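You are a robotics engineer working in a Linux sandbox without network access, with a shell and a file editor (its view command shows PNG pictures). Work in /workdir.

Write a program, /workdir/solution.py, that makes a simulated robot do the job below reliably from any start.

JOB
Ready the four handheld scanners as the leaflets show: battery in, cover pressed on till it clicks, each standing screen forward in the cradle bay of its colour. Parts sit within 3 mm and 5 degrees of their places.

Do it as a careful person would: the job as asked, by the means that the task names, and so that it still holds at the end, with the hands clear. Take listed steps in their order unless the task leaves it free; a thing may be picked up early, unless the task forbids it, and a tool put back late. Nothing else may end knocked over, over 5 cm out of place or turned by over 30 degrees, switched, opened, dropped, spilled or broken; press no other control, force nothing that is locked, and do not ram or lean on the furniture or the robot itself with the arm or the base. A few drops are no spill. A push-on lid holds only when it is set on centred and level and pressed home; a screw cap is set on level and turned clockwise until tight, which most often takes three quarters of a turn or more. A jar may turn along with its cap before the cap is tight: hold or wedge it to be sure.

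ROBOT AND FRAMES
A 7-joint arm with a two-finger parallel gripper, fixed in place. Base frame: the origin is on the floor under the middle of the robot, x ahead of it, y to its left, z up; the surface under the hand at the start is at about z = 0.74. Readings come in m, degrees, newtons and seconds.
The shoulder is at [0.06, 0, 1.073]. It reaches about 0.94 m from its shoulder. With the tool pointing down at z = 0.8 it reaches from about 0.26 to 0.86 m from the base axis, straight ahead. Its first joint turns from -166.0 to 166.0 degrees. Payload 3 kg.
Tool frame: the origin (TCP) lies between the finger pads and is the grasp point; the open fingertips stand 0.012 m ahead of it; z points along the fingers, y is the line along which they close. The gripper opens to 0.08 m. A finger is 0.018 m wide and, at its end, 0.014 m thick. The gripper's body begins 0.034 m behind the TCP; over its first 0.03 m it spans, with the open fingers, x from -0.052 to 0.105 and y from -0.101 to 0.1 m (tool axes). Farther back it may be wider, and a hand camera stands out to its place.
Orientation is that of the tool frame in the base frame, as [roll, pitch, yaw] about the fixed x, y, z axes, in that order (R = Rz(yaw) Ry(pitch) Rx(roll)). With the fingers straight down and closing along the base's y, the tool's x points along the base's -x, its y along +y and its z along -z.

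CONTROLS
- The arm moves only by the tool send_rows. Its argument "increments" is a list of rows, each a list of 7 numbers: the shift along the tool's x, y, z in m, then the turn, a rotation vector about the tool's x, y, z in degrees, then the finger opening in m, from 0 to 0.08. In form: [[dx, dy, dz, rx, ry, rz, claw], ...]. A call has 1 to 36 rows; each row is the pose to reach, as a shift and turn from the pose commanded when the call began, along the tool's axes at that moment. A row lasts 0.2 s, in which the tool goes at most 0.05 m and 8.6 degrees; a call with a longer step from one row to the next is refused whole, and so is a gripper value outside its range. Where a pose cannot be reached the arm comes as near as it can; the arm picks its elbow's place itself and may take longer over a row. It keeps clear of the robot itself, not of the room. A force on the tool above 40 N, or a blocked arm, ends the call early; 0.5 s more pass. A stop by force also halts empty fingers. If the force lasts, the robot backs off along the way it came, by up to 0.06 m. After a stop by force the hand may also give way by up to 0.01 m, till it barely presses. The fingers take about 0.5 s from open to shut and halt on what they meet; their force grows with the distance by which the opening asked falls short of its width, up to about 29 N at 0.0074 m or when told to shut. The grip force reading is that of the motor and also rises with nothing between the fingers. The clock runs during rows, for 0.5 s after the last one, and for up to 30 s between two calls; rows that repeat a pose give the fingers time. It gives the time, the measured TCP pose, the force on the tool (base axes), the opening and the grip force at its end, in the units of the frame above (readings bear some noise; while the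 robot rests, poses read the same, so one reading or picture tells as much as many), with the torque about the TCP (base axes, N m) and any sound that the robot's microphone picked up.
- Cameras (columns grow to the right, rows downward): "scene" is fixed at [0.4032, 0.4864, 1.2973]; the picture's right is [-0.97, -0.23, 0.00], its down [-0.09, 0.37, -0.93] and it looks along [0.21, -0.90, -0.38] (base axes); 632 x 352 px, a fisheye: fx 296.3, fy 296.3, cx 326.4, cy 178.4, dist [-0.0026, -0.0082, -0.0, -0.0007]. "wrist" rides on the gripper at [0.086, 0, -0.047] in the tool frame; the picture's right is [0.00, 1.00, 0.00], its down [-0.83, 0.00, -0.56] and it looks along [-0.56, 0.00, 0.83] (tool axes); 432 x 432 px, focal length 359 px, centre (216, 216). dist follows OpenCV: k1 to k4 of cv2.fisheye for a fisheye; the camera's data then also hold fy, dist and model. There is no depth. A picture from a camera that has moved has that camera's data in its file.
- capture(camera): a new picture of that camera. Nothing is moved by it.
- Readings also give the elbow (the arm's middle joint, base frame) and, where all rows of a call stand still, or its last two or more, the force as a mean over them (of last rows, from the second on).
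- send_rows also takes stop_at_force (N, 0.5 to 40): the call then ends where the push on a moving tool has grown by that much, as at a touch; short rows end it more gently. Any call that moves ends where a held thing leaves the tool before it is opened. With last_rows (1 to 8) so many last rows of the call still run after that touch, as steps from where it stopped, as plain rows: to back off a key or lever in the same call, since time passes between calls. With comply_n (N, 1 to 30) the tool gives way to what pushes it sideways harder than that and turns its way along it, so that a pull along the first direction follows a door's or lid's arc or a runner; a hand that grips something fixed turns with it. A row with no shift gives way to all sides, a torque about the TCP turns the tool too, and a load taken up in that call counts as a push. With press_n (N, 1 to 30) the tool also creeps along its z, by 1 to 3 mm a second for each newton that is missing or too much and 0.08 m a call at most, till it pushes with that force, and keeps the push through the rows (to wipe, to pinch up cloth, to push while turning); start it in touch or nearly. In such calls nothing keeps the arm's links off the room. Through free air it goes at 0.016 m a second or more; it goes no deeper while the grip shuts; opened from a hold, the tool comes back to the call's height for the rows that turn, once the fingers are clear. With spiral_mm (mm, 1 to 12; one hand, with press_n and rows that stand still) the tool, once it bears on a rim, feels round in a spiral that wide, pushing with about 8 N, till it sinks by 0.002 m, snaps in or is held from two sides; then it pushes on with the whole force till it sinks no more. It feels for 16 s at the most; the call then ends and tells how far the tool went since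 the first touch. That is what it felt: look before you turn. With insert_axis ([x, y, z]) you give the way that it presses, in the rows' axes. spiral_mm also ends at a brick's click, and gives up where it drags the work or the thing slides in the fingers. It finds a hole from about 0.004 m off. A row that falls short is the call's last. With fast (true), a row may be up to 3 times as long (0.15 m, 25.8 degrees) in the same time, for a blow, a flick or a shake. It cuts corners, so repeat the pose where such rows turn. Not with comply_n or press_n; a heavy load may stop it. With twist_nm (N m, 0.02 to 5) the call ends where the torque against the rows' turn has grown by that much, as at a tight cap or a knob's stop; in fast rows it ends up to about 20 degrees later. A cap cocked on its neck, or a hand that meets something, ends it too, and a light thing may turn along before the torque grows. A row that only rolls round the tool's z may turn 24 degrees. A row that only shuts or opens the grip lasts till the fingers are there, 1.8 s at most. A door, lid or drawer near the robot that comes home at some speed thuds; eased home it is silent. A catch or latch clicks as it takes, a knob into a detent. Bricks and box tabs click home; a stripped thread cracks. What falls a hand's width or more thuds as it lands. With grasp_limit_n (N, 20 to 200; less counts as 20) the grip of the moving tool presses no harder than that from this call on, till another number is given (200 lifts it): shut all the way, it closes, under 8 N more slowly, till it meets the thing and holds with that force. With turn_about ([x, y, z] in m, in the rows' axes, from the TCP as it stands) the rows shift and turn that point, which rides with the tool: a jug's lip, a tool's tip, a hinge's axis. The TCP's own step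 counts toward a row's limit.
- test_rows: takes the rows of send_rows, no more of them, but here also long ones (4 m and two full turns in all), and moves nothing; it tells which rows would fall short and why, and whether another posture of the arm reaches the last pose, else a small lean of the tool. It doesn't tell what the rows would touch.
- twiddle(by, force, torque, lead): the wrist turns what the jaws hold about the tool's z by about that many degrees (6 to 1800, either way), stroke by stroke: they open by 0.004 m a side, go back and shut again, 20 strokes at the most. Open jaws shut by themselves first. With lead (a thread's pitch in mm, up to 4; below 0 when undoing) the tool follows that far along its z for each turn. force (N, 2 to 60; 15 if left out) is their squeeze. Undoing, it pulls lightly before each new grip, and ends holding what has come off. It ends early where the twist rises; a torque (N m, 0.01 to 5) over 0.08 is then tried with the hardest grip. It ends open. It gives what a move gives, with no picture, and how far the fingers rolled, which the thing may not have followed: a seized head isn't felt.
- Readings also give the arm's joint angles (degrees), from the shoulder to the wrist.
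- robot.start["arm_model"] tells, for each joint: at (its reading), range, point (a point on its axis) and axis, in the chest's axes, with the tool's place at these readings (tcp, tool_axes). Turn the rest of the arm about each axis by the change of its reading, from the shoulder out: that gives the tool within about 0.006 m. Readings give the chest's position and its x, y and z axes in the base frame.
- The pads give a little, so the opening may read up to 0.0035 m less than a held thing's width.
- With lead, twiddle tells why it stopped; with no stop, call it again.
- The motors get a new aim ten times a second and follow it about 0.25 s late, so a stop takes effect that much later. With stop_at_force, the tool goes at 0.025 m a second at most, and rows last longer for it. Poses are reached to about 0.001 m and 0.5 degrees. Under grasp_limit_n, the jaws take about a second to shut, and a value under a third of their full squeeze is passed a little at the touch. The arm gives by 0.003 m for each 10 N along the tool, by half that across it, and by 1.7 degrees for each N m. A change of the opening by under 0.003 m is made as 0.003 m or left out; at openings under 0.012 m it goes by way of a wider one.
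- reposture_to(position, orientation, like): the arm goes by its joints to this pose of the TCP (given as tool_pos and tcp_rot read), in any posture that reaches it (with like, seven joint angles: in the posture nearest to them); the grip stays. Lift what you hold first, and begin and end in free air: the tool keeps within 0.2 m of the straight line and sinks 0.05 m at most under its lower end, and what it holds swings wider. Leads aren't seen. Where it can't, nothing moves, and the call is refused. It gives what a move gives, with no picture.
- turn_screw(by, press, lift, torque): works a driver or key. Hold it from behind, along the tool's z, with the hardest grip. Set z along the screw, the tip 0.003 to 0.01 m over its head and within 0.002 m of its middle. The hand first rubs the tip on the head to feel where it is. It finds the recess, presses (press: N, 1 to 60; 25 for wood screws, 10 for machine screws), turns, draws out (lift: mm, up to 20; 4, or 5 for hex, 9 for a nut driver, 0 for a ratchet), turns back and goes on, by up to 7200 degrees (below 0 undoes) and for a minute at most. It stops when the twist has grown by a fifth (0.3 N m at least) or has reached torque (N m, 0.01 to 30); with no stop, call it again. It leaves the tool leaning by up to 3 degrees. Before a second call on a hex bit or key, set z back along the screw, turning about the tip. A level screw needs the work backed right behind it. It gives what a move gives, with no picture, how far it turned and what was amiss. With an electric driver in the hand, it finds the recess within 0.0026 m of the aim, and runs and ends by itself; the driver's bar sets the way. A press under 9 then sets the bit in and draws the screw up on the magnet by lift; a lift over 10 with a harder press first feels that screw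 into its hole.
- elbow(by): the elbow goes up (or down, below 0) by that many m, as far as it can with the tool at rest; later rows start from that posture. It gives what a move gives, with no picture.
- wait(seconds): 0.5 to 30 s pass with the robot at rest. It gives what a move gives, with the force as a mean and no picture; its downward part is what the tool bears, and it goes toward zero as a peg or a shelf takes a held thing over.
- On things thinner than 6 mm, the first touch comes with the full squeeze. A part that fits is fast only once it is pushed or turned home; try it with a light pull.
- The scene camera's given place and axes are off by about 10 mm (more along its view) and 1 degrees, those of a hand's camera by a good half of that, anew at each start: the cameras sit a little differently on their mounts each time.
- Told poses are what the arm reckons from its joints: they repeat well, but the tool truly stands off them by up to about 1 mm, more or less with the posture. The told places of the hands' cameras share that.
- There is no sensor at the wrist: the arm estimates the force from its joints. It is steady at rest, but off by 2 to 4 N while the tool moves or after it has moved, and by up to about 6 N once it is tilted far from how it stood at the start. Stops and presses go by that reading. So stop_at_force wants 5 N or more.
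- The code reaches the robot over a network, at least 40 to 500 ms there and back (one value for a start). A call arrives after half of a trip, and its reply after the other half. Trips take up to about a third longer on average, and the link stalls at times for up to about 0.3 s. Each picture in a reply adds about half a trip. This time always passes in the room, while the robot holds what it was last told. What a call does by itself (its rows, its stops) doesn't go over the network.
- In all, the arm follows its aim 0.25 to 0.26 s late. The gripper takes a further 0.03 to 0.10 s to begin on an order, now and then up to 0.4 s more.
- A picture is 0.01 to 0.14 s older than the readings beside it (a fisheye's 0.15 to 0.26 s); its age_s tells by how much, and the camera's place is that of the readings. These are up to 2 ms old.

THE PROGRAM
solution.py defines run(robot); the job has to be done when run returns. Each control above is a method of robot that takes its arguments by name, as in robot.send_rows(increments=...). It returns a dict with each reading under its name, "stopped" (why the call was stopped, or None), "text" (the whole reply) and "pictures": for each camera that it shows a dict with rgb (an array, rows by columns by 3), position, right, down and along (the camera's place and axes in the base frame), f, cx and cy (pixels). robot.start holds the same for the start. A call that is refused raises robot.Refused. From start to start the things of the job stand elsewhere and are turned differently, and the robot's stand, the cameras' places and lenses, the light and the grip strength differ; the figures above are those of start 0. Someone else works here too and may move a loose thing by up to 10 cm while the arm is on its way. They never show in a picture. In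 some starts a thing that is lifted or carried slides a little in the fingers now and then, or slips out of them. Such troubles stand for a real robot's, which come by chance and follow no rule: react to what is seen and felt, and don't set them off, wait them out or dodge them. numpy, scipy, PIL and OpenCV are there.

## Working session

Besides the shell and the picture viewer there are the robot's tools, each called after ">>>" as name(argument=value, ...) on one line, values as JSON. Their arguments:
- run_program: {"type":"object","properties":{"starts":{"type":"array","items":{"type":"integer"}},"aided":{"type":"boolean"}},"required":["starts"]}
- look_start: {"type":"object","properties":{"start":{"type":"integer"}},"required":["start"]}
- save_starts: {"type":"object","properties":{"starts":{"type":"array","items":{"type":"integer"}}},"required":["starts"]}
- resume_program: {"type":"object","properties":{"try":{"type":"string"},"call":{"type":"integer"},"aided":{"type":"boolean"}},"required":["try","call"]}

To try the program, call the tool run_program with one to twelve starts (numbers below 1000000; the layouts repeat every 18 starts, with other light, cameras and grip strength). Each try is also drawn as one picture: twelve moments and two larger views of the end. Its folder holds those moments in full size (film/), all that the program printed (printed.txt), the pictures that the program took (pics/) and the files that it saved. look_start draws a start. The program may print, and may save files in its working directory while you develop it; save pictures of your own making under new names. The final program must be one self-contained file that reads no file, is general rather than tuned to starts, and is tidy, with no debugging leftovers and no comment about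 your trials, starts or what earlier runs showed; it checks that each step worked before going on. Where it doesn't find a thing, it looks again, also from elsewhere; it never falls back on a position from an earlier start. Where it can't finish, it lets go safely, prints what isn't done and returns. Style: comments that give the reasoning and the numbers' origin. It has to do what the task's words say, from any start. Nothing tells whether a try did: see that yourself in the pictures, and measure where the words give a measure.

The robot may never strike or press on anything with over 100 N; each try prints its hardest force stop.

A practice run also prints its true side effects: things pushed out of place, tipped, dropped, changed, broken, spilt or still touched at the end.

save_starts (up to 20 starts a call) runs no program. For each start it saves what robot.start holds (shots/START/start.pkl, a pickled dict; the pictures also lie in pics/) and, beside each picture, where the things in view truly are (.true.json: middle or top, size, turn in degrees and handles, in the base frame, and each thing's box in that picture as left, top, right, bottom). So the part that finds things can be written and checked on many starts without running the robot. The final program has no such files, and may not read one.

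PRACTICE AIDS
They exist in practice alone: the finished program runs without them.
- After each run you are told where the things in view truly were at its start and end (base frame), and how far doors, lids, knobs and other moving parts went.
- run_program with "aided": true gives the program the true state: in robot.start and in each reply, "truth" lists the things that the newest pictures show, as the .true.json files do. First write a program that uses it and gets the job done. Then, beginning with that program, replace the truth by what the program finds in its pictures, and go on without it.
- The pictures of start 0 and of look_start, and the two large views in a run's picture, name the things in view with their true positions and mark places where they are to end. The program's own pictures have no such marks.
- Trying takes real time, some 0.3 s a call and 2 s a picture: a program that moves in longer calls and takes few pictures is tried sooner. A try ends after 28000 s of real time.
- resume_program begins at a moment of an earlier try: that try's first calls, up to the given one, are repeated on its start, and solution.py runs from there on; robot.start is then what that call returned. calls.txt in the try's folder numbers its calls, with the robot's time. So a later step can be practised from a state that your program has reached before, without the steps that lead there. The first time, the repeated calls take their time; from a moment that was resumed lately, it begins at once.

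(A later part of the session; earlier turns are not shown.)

View /workdir/tmp/w0.png

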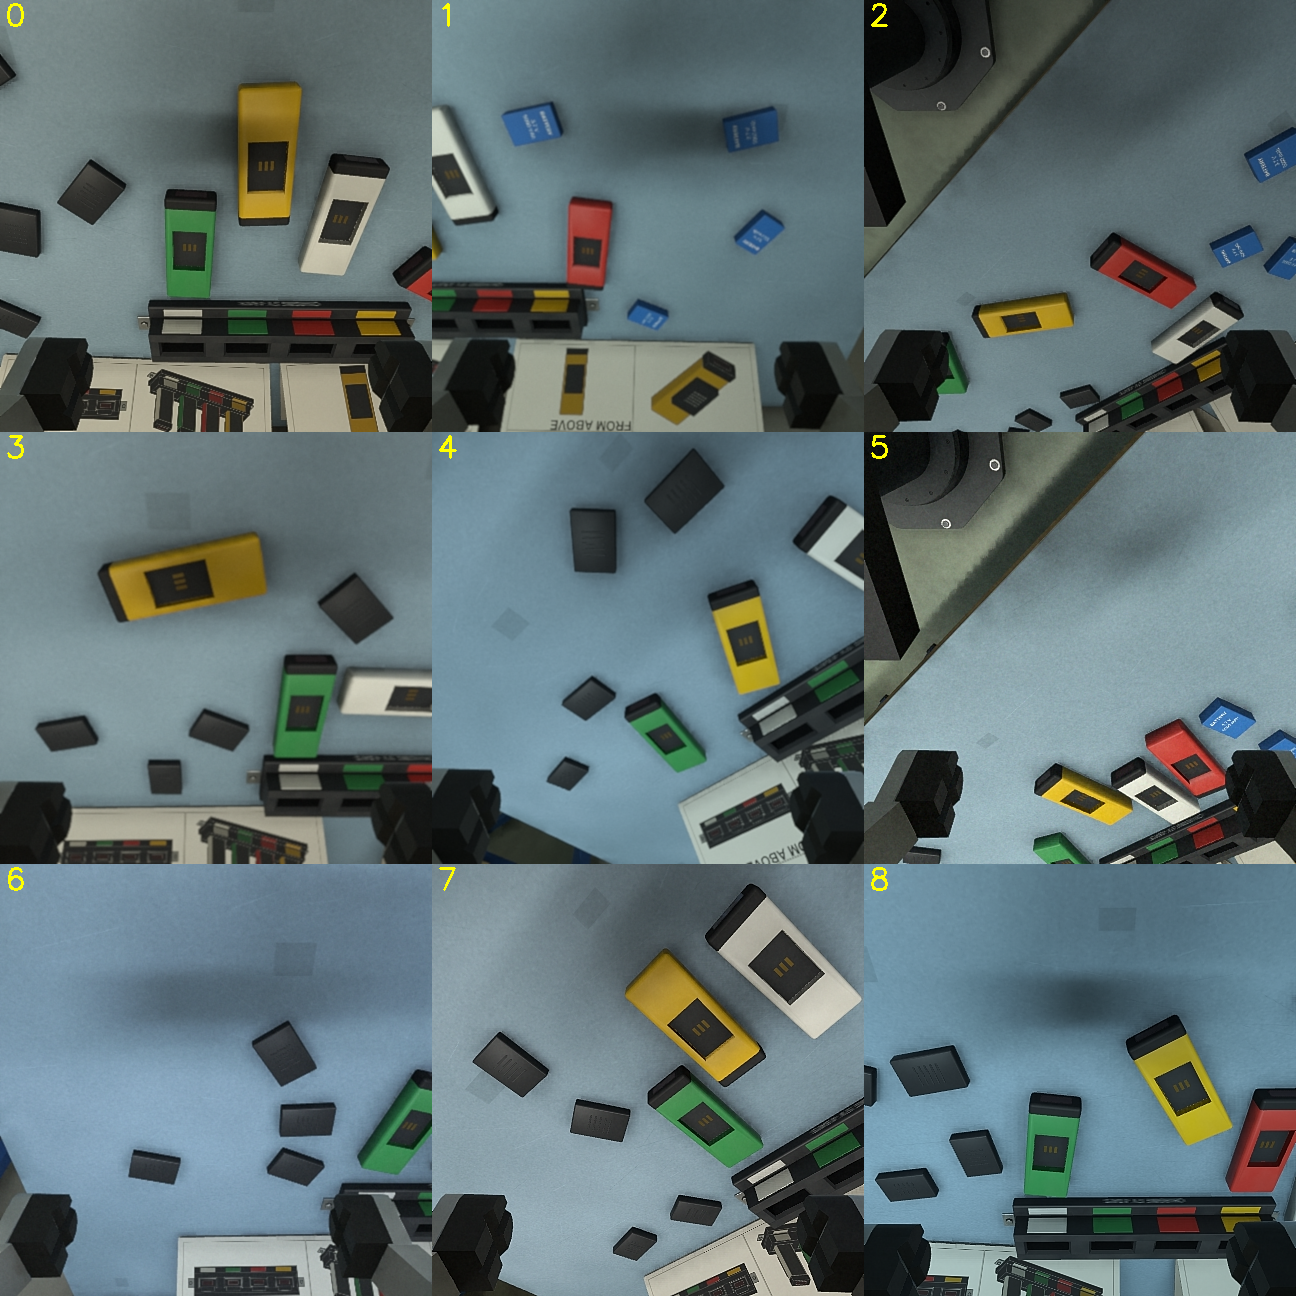

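View /workdir/tmp/s0.png

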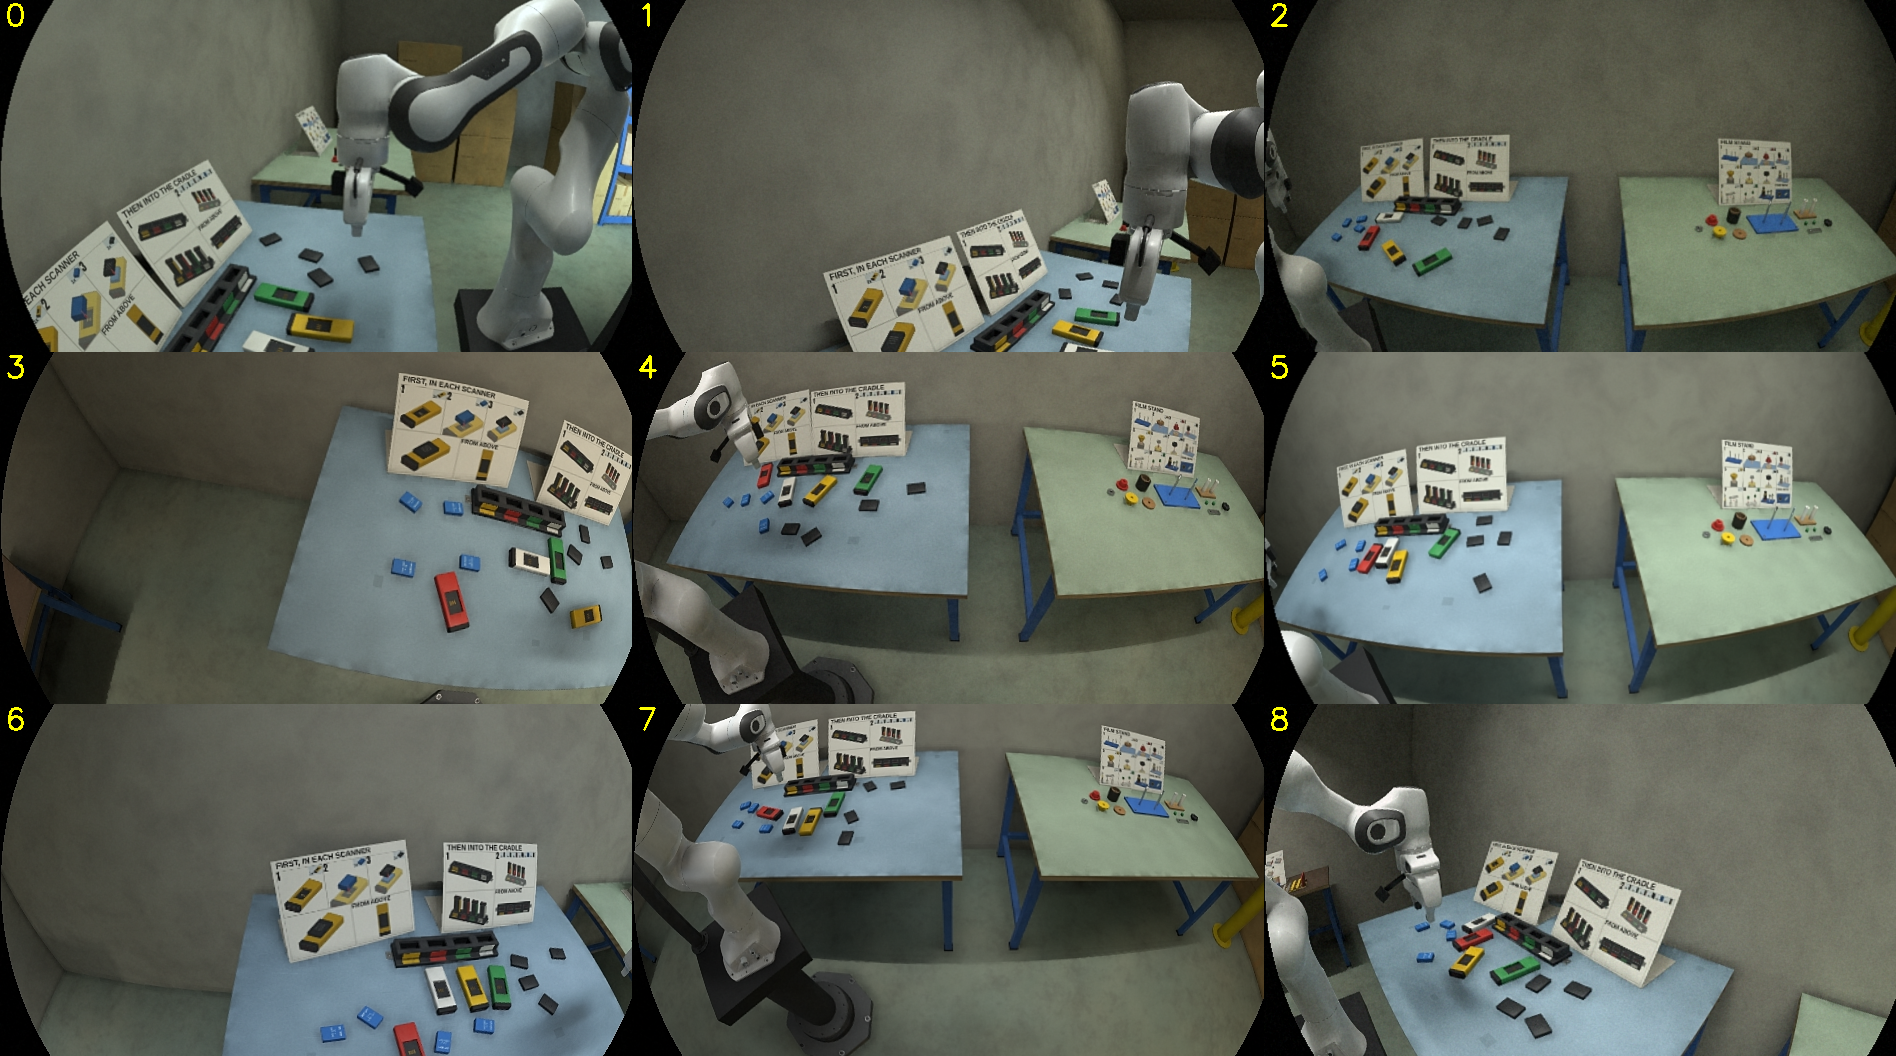

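```bash
cd /workdir; cat > lib0.py <<'E'
import numpy as np, cv2, pickle
from scipy.spatial.transform import Rotation as Rot
def rpy(r): return Rot.from_euler('xyz', r, degrees=True).as_matrix()
def rv(v): return Rot.from_rotvec(np.array(v,float), degrees=True).as_matrix()
DOWN=np.diag([-1.,1,-1])
def toolR(yaw=0,pitch=0):
    # pitch>0: fingers point forward (away along heading)
    return rv([0,0,yaw])@rv([0,-pitch,0])@DOWN
class Arm:
    def __init__(s,robot):
        s.r=robot; s.take(robot.start); s.claw=0.08; s.n=0
    def take(s,rep):
        s.rep=rep; s.p=np.array(rep['tool_pos']); s.R=rpy(rep['tcp_rot'])
        return rep
    def rows(s,p,R,claw,step=0.04,turn=7.):
        d=s.R.T@(np.array(p)-s.p); w=Rot.from_matrix(s.R.T@R).as_rotvec(degrees=True)
        n=int(max(1,np.ceil(np.linalg.norm(d)/step),np.ceil(np.linalg.norm(w)/turn)))
        return [[*map(float,d*k/n),*map(float,w*k/n),claw] for k in range(1,n+1)]
    def move(s,p,R=None,claw=None,step=0.04,turn=7.,hold=0,**kw):
        if R is None:R=s.R
        if claw is not None:s.claw=claw
        while True:
            rows=s.rows(p,R,s.claw,step,turn)
            last=len(rows)+hold<=36
            if last: rows+=[rows[-1]]*hold
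            rep=s.take(s.r.send_rows(increments=rows[:36],**kw))
            if last or rep['stopped']:break
        print('move',np.round(p,4),'->',rep['tool_pos'],rep['tcp_rot'],'F',rep['wrist_force'],'M',rep['moment'],'o',rep['opening'],rep['finger_force'],rep['stopped'],'q',rep['joint angles'],'t',rep['time'])
        return rep
    def snap(s,name,cam='wrist'):
        rep=s.r.capture(camera=cam)
        pickle.dump(rep,open(f'{name}.pkl','wb'))
        return rep
E
cat > e1.py <<'E'
def run(robot):
    a=Arm(robot)
    rep=a.move([0.55,0.1,1.0],toolR(0,0))
    print(rep['text']); print(rep.keys(), rep['pictures'].keys())
    for i,(p,yaw,pitch) in enumerate([([0.72,0.33,1.0],0,30),([0.72,-0.02,1.0],0,30),([0.78,-0.1,0.93],0,30),([0.78,0.04,0.93],0,30),([0.78,0.26,0.93],0,30),([0.78,0.40,0.93],0,30),([0.7,0.1,0.93],0,0),([0.72,0.1,0.90],0,-20),
        ([0.513,0.062,0.86],0,-25),([0.574,0.396,0.82],0,-25),([0.557,-0.125,0.82],0,-25),([0.557,-0.125,0.78],40,0),([0.574,0.396,0.78],0,0)]):
        a.move(p,toolR(yaw,pitch),hold=1)
        rep=a.snap(f'v{i}')
    print(rep['text'])
    a.move([0.55,0.1,1.0],toolR(0,0))
E
cat lib0.py e1.py > solution.py
```

```text
(no output)
```

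>>> run_program(starts=[0], aided=true)

```text
start 0: the program ran to its end; ended at 39 s after 28 calls; force stops 0; side effects: none; picture: runs/003_start0/film.png
truly, at the start (base frame, m): yellow handheld scanner middle [0.513, 0.062, 0.752], turned -88.0 degrees; blue battery middle [0.507, 0.487, 0.748], turned -6.0 degrees; red handheld scanner middle [0.691, 0.319, 0.752], turned 150.0 degrees; blue battery middle [0.664, 0.45, 0.748], turned 92.0 degrees; green handheld scanner middle [0.628, -0.019, 0.752], turned 87.0 degrees; blue battery middle [0.47, 0.343, 0.748], turned 150.0 degrees; white handheld scanner middle [0.586, 0.15, 0.752], turned 84.0 degrees; blue battery middle [0.574, 0.396, 0.748], turned 175.0 degrees; black battery cover middle [0.429, -0.211, 0.746], turned 28.0 degrees; black battery cover middle [0.609, -0.221, 0.746], turned -104.0 degrees; black battery cover middle [0.557, -0.125, 0.746], turned -132.0 degrees; black battery cover middle [0.767, -0.279, 0.746], turned -38.0 degrees
truly, at the end (base frame, m): yellow handheld scanner middle [0.513, 0.062, 0.752], turned -88.0 degrees; blue battery middle [0.507, 0.487, 0.748], turned -6.0 degrees; red handheld scanner middle [0.691, 0.319, 0.752], turned 150.0 degrees; blue battery middle [0.664, 0.45, 0.748], turned 92.0 degrees; green handheld scanner middle [0.628, -0.019, 0.752], turned 87.0 degrees; blue battery middle [0.47, 0.343, 0.748], turned 150.0 degrees; white handheld scanner middle [0.586, 0.15, 0.752], turned 84.0 degrees; blue battery middle [0.574, 0.396, 0.748], turned 175.0 degrees; black battery cover middle [0.429, -0.211, 0.746], turned 28.0 degrees; black battery cover middle [0.609, -0.221, 0.746], turned -104.0 degrees;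 black battery cover middle [0.557, -0.125, 0.746], turned -132.0 degrees
 0.0801 0.1 None q [24.2, 26.6, 3.5, 100.5, -31.3, 29.3, 51.4] t 3.8
move [ 0.72 -0.02  1.  ] -> [0.72, -0.0206, 0.9995] [179.9, 30.1, -179.9] F [-0.4, 1.7, -0.2] M [-0.14, -0.13, -0.05] o 0.0801 0.0 None q [-13.6, 14.6, 11.6, 122.6, -5.3, 13.1, 1.6] t 6.8
move [ 0.78 -0.1   0.93] -> [0.7807, -0.0995, 0.9292] [179.9, 30.0, -179.9] F [-1.5, 2.1, -0.5] M [-0.14, -0.17, -0.12] o 0.0801 0.0 None q [-19.9, 31.8, 12.3, 107.7, -4.0, 11.5, -7.5] t 8.6
move [0.78 0.04 0.93] -> [0.7801, 0.04, 0.9306] [180.0, 30.1, 179.6] F [-0.6, 1.2, -0.5] M [-0.11, -0.14, -0.01] o 0.0801 0.1 None q [2.0, 30.1, 0.5, 109.4, -9.3, 10.5, 11.5] t 10.5
move [0.78 0.26 0.93] -> [0.7794, 0.2599, 0.93] [-180.0, 29.9, -179.7] F [-2.3, 0.9, -0.1] M [-0.01, -0.35, -0.06] o 0.0801 0.1 None q [27.2, 37.1, -8.3, 96.3, -16.6, 19.6, 35.8] t 12.8
move [0.78 0.4  0.93] -> [0.7806, 0.3999, 0.9292] [-180.0, 30.1, 179.7] F [-1.3, 1.9, -0.4] M [-0.02, -0.14, -0.06] o 0.0801 0.1 None q [37.3, 48.8, -9.6, 75.2, -16.5, 31.7, 45.1] t 14.8
move [0.7  0.1  0.93] -> [0.7009, 0.0995, 0.9311] [-180.0, 0.0, -179.8] F [-0.1, 3.6, 0.2] M [-0.34, -0.06, 0.06] o 0.0801 0.1 None q [8.9, 26.1, -0.1, 103.8, 0.1, 50.2, 8.6] t 17.4
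move [0.72 0.1  0.9 ] -> [0.7195, 0.1005, 0.8997] [-179.8, -19.9, -179.8] F [-1.5, 2.4, 0.5] M [-0.22, -0.31, 0.1] o 0.0801 0.1 None q [7.4, 44.1, 0.7, 75.5, 2.0, 80.1, 7.1] t 19.1
move [0.513 0.062 0.86 ] -> [0.5129, 0.0631, 0.8603] [180.0, -25.2, 179.7] F [-0.8, 2.9, 1.1] M [-0.24, -0.24, 0.06] o 0.0801 0.0 None q [6.1, 17.6, 0.8, 126.8, 3.3, 60.6, 4.9] t 21.3
move [0.574 0.396 0.82 ] -> [0.5742, 0.3961, 0.8203] [180.0, -25.2, 179.7] F [0.3, 1.3, 1.1] M [-0.2, 0.0, 0.1] o 0.0801 0.1 None q [26.0, 48.8, 10.4, 81.4, 6.5, 71.4, 31.3] t 24.3
move [ 0.557 -0.125  0.82 ] -> [0.5599, -0.1256, 0.8194] [179.7, -24.8, -179.6] F [-1.3, 1.3, 0.1] M [-0.18, -0.21, 0.12] o 0.0801 0.0 None q [-6.6, 29.8, -6.2, 114.5, -2.3, 60.1, -11.4] t 28.1
move [ 0.557 -0.125  0.78 ] -> [0.5569, -0.1245, 0.7806] [-179.7, -0.4, -140.1] F [-2.5, 3.8, -0.1] M [-0.45, -0.28, -0.01] o 0.0801 0.0 None q [-17.6, 26.4, 3.0, 133.4, -5.3, 20.2, -49.8] t 30.5
move [0.574 0.396 0.78 ] -> [0.5734, 0.3949, 0.7824] [179.7, -0.1, -179.9] F [-1.9, 1.0, -0.6] M [-0.08, -0.18, -0.04] o 0.0801 0.1 None q [37.9, 41.3, -0.4, 103.5, 0.9, 35.0, 36.7] t 35.1
taken
move [0.55 0.1  1.  ] -> [0.5487, 0.1004, 0.9998] [180.0, 0.3, -179.8] F [-1.2, 3.4, 0.1] M [-0.37, -0.2, -0.01] o 0.0801 0.1 None q [19.7, -3.3, -8.1, 133.8, -0.6, 49.2, 11.9] t 38.7
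```

```bash
cd /workdir; ls -R runs/003_start0 | head -120; head -40 runs/003_start0/printed.txt; cat runs/003_start0/calls.txt | head; cat > view.py <<'E'
import sys,pickle,cv2,numpy as np
# view.py out cols scale rot files...
out,cols,sc,rot=sys.argv[1],int(sys.argv[2]),float(sys.argv[3]),int(sys.argv[4])
ims=[]
for f in sys.argv[5:]:
    if f.endswith('.pkl'):
        d=pickle.load(open(f,'rb')); p=d['pictures']; im=list(p.values())[-1]['rgb'][:,:,::-1]
    else: im=cv2.imread(f)
    if rot: im=im[::-1,::-1]
    im=cv2.resize(np.ascontiguousarray(im),None,fx=sc,fy=sc,interpolation=cv2.INTER_CUBIC)
    cv2.putText(im,f.split('/')[-1][:-4],(3,14),0,0.5,(0,255,255),1)
    ims.append(im)
H=max(i.shape[0] for i in ims);W=max(i.shape[1] for i in ims)
ims=[cv2.copyMakeBorder(i,0,H-i.shape[0],0,W-i.shape[1],cv2.BORDER_CONSTANT) for i in ims]
while len(ims)%cols: ims.append(ims[0]*0)
cv2.imwrite(out,np.vstack([np.hstack(ims[i:i+cols]) for i in range(0,len(ims),cols)]))
E
R=runs/003_start0; python3 view.py tmp/a.png 2 2 1 $R/v0.pkl $R/v1.pkl $R/v2.pkl $R/v3.pkl;  python3 view.py tmp/b.png 2 2 1 $R/v4.pkl $R/v5.pkl $R/v6.pkl $R/v7.pkl; python3 view.py tmp/c.png 2 2 1 $R/v8.pkl $R/v9.pkl $R/v11.pkl $R/v12.pkl
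```

```text
runs/003_start0:
calls.txt
film
film.png
pics
printed.txt
solution.py
v0.pkl
v1.pkl
v10.pkl
v11.pkl
v12.pkl
v2.pkl
v3.pkl
v4.pkl
v5.pkl
v6.pkl
v7.pkl
v8.pkl
v9.pkl

runs/003_start0/film:
00_0s.png
01_7s.png
02_7s.png
03_13s.png
04_19s.png
05_19s.png
06_24s.png
07_24s.png
08_31s.png
09_39s.png
10_39s.png
11_39s.png

runs/003_start0/pics:
000_scene.json
000_scene.png
000_wrist.json
000_wrist.png
003_wrist.json
003_wrist.png
006_wrist.json
006_wrist.png
008_wrist.json
008_wrist.png
010_wrist.json
010_wrist.png
013_wrist.json
013_wrist.png
015_wrist.json
015_wrist.png
017_wrist.json
017_wrist.png
020_wrist.json
020_wrist.png
022_wrist.json
022_wrist.png
025_wrist.json
025_wrist.png
027_wrist.json
027_wrist.png
030_wrist.json
030_wrist.png
032_wrist.json
032_wrist.png
move [0.55 0.1  1.  ] -> [0.5502, 0.1005, 0.9998] [-179.9, -0.1, 180.0] F [-0.3, 3.4, 1.0] M [-0.34, -0.11, -0.02] o 0.0801 0.0 None q [5.9, -2.8, 5.7, 133.1, 0.2, 49.8, 11.5] t 1.4
time: 1.4
tool_pos: [0.5502, 0.1005, 0.9998]
tcp_rot: [-179.9, -0.1, 180.0]
wrist_force: [-0.3, 3.4, 1.0]
moment: [-0.34, -0.11, -0.02]
opening: 0.0801
finger_force: 0.0
joint angles: [5.9, -2.8, 5.7, 133.1, 0.2, 49.8, 11.5]
elbow: [0.1251, 0.0151, 1.393]
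joints allow a turn about the tool's z of: [100.0, -220.0]
chest position: [-0.0, 0.0003, 1.0728]
chest axes: [[1.0, 0.0, 0.0], [0.0, 1.0, -0.0001], [0.0, 0.0001, 1.0]]
dict_keys(['stopped', 'text', 'time', 'tool_pos', 'tcp_rot', 'wrist_force', 'moment', 'opening', 'finger_force', 'joint angles', 'elbow', "joints allow a turn about the tool's z of", 'chest position', 'chest axes', 'truth', 'pictures']) dict_keys([])
move [0.72 0.33 1.  ] -> [0.7197, 0.3295, 1.0011] [-180.0, 30.0, 179.9] F [-1.3, 2.1, -0.6] M [-0.08, -0.15, -0.12] o 0.0801 0.1 None q [24.2, 26.6, 3.5, 100.5, -31.3, 29.3, 51.4] t 3.8
move [ 0.72 -0.02  1.  ] -> [0.72, -0.0206, 0.9995] [179.9, 30.1, -179.9] F [-0.4, 1.7, -0.2] M [-0.14, -0.13, -0.05] o 0.0801 0.0 None q [-13.6, 14.6, 11.6, 122.6, -5.3, 13.1, 1.6] t 6.8
move [ 0.78 -0.1   0.93] -> [0.7807, -0.0995, 0.9292] [179.9, 30.0, -179.9] F [-1.5, 2.1, -0.5] M [-0.14, -0.17, -0.12] o 0.0801 0.0 None q [-19.9, 31.8, 12.3, 107.7, -4.0, 11.5, -7.5] t 8.6
move [0.78 0.04 0.93] -> [0.7801, 0.04, 0.9306] [180.0, 30.1, 179.6] F [-0.6, 1.2, -0.5] M [-0.11, -0.14, -0.01] o 0.0801 0.1 None q [2.0, 30.1, 0.5, 109.4, -9.3, 10.5, 11.5] t 10.5
move [0.78 0.26 0.93] -> [0.7794, 0.2599, 0.93] [-180.0, 29.9, -179.7] F [-2.3, 0.9, -0.1] M [-0.01, -0.35, -0.06] o 0.0801 0.1 None q [27.2, 37.1, -8.3, 96.3, -16.6, 19.6, 35.8] t 12.8
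move [0.78 0.4  0.93] -> [0.7806, 0.3999, 0.9292] [-180.0, 30.1, 179.7] F [-1.3, 1.9, -0.4] M [-0.02, -0.14, -0.06] o 0.0801 0.1 None q [37.3, 48.8, -9.6, 75.2, -16.5, 31.7, 45.1] t 14.8
move [0.7  0.1  0.93] -> [0.7009, 0.0995, 0.9311] [-180.0, 0.0, -179.8] F [-0.1, 3.6, 0.2] M [-0.34, -0.06, 0.06] o 0.0801 0.1 None q [8.9, 26.1, -0.1, 103.8, 0.1, 50.2, 8.6] t 17.4
move [0.72 0.1  0.9 ] -> [0.7195, 0.1005, 0.8997] [-179.8, -19.9, -179.8] F [-1.5, 2.4, 0.5] M [-0.22, -0.31, 0.1] o 0.0801 0.1 None q [7.4, 44.1, 0.7, 75.5, 2.0, 80.1, 7.1] t 19.1
move [0.513 0.062 0.86 ] -> [0.5129, 0.0631, 0.8603] [180.0, -25.2, 179.7] F [-0.8, 2.9, 1.1] M [-0.24, -0.24, 0.06] o 0.0801 0.0 None q [6.1, 17.6, 0.8, 126.8, 3.3, 60.6, 4.9] t 21.3
move [0.574 0.396 0.82 ] -> [0.5742, 0.3961, 0.8203] [180.0, -25.2, 179.7] F [0.3, 1.3, 1.1] M [-0.2, 0.0, 0.1] o 0.0801 0.1 None q [26.0, 48.8, 10.4, 81.4, 6.5, 71.4, 31.3] t 24.3
move [ 0.557 -0.125  0.82 ] -> [0.5599, -0.1256, 0.8194] [179.7, -24.8, -179.6] F [-1.3, 1.3, 0.1] M [-0.18, -0.21, 0.12] o 0.0801 0.0 None q [-6.6, 29.8, -6.2, 114.5, -2.3, 60.1, -11.4] t 28.1
move [ 0.557 -0.125  0.78 ] -> [0.5569, -0.1245, 0.7806] [-179.7, -0.4, -140.1] F [-2.5, 3.8, -0.1] M [-0.45, -0.28, -0.01] o 0.0801 0.0 None q [-17.6, 26.4, 3.0, 133.4, -5.3, 20.2, -49.8] t 30.5
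move [0.574 0.396 0.78 ] -> [0.5734, 0.3949, 0.7824] [179.7, -0.1, -179.9] F [-1.9, 1.0, -0.6] M [-0.08, -0.18, -0.04] o 0.0801 0.1 None q [37.9, 41.3, -0.4, 103.5, 0.9, 35.0, 36.7] t 35.1
taken
move [0.55 0.1  1.  ] -> [0.5487, 0.1004, 0.9998] [180.0, 0.3, -179.8] F [-1.2, 3.4, 0.1] M [-0.37, -0.2, -0.01] o 0.0801 0.1 None q [19.7, -3.3, -8.1, 133.8, -0.6, 49.2, 11.9] t 38.7
1 1.4 s send_rows
2 3.8 s send_rows
3 4.0 s capture
4 6.8 s send_rows
5 6.9 s capture
6 8.6 s send_rows
7 8.8 s capture
8 10.5 s send_rows
9 10.6 s capture
10 12.8 s send_rows
```

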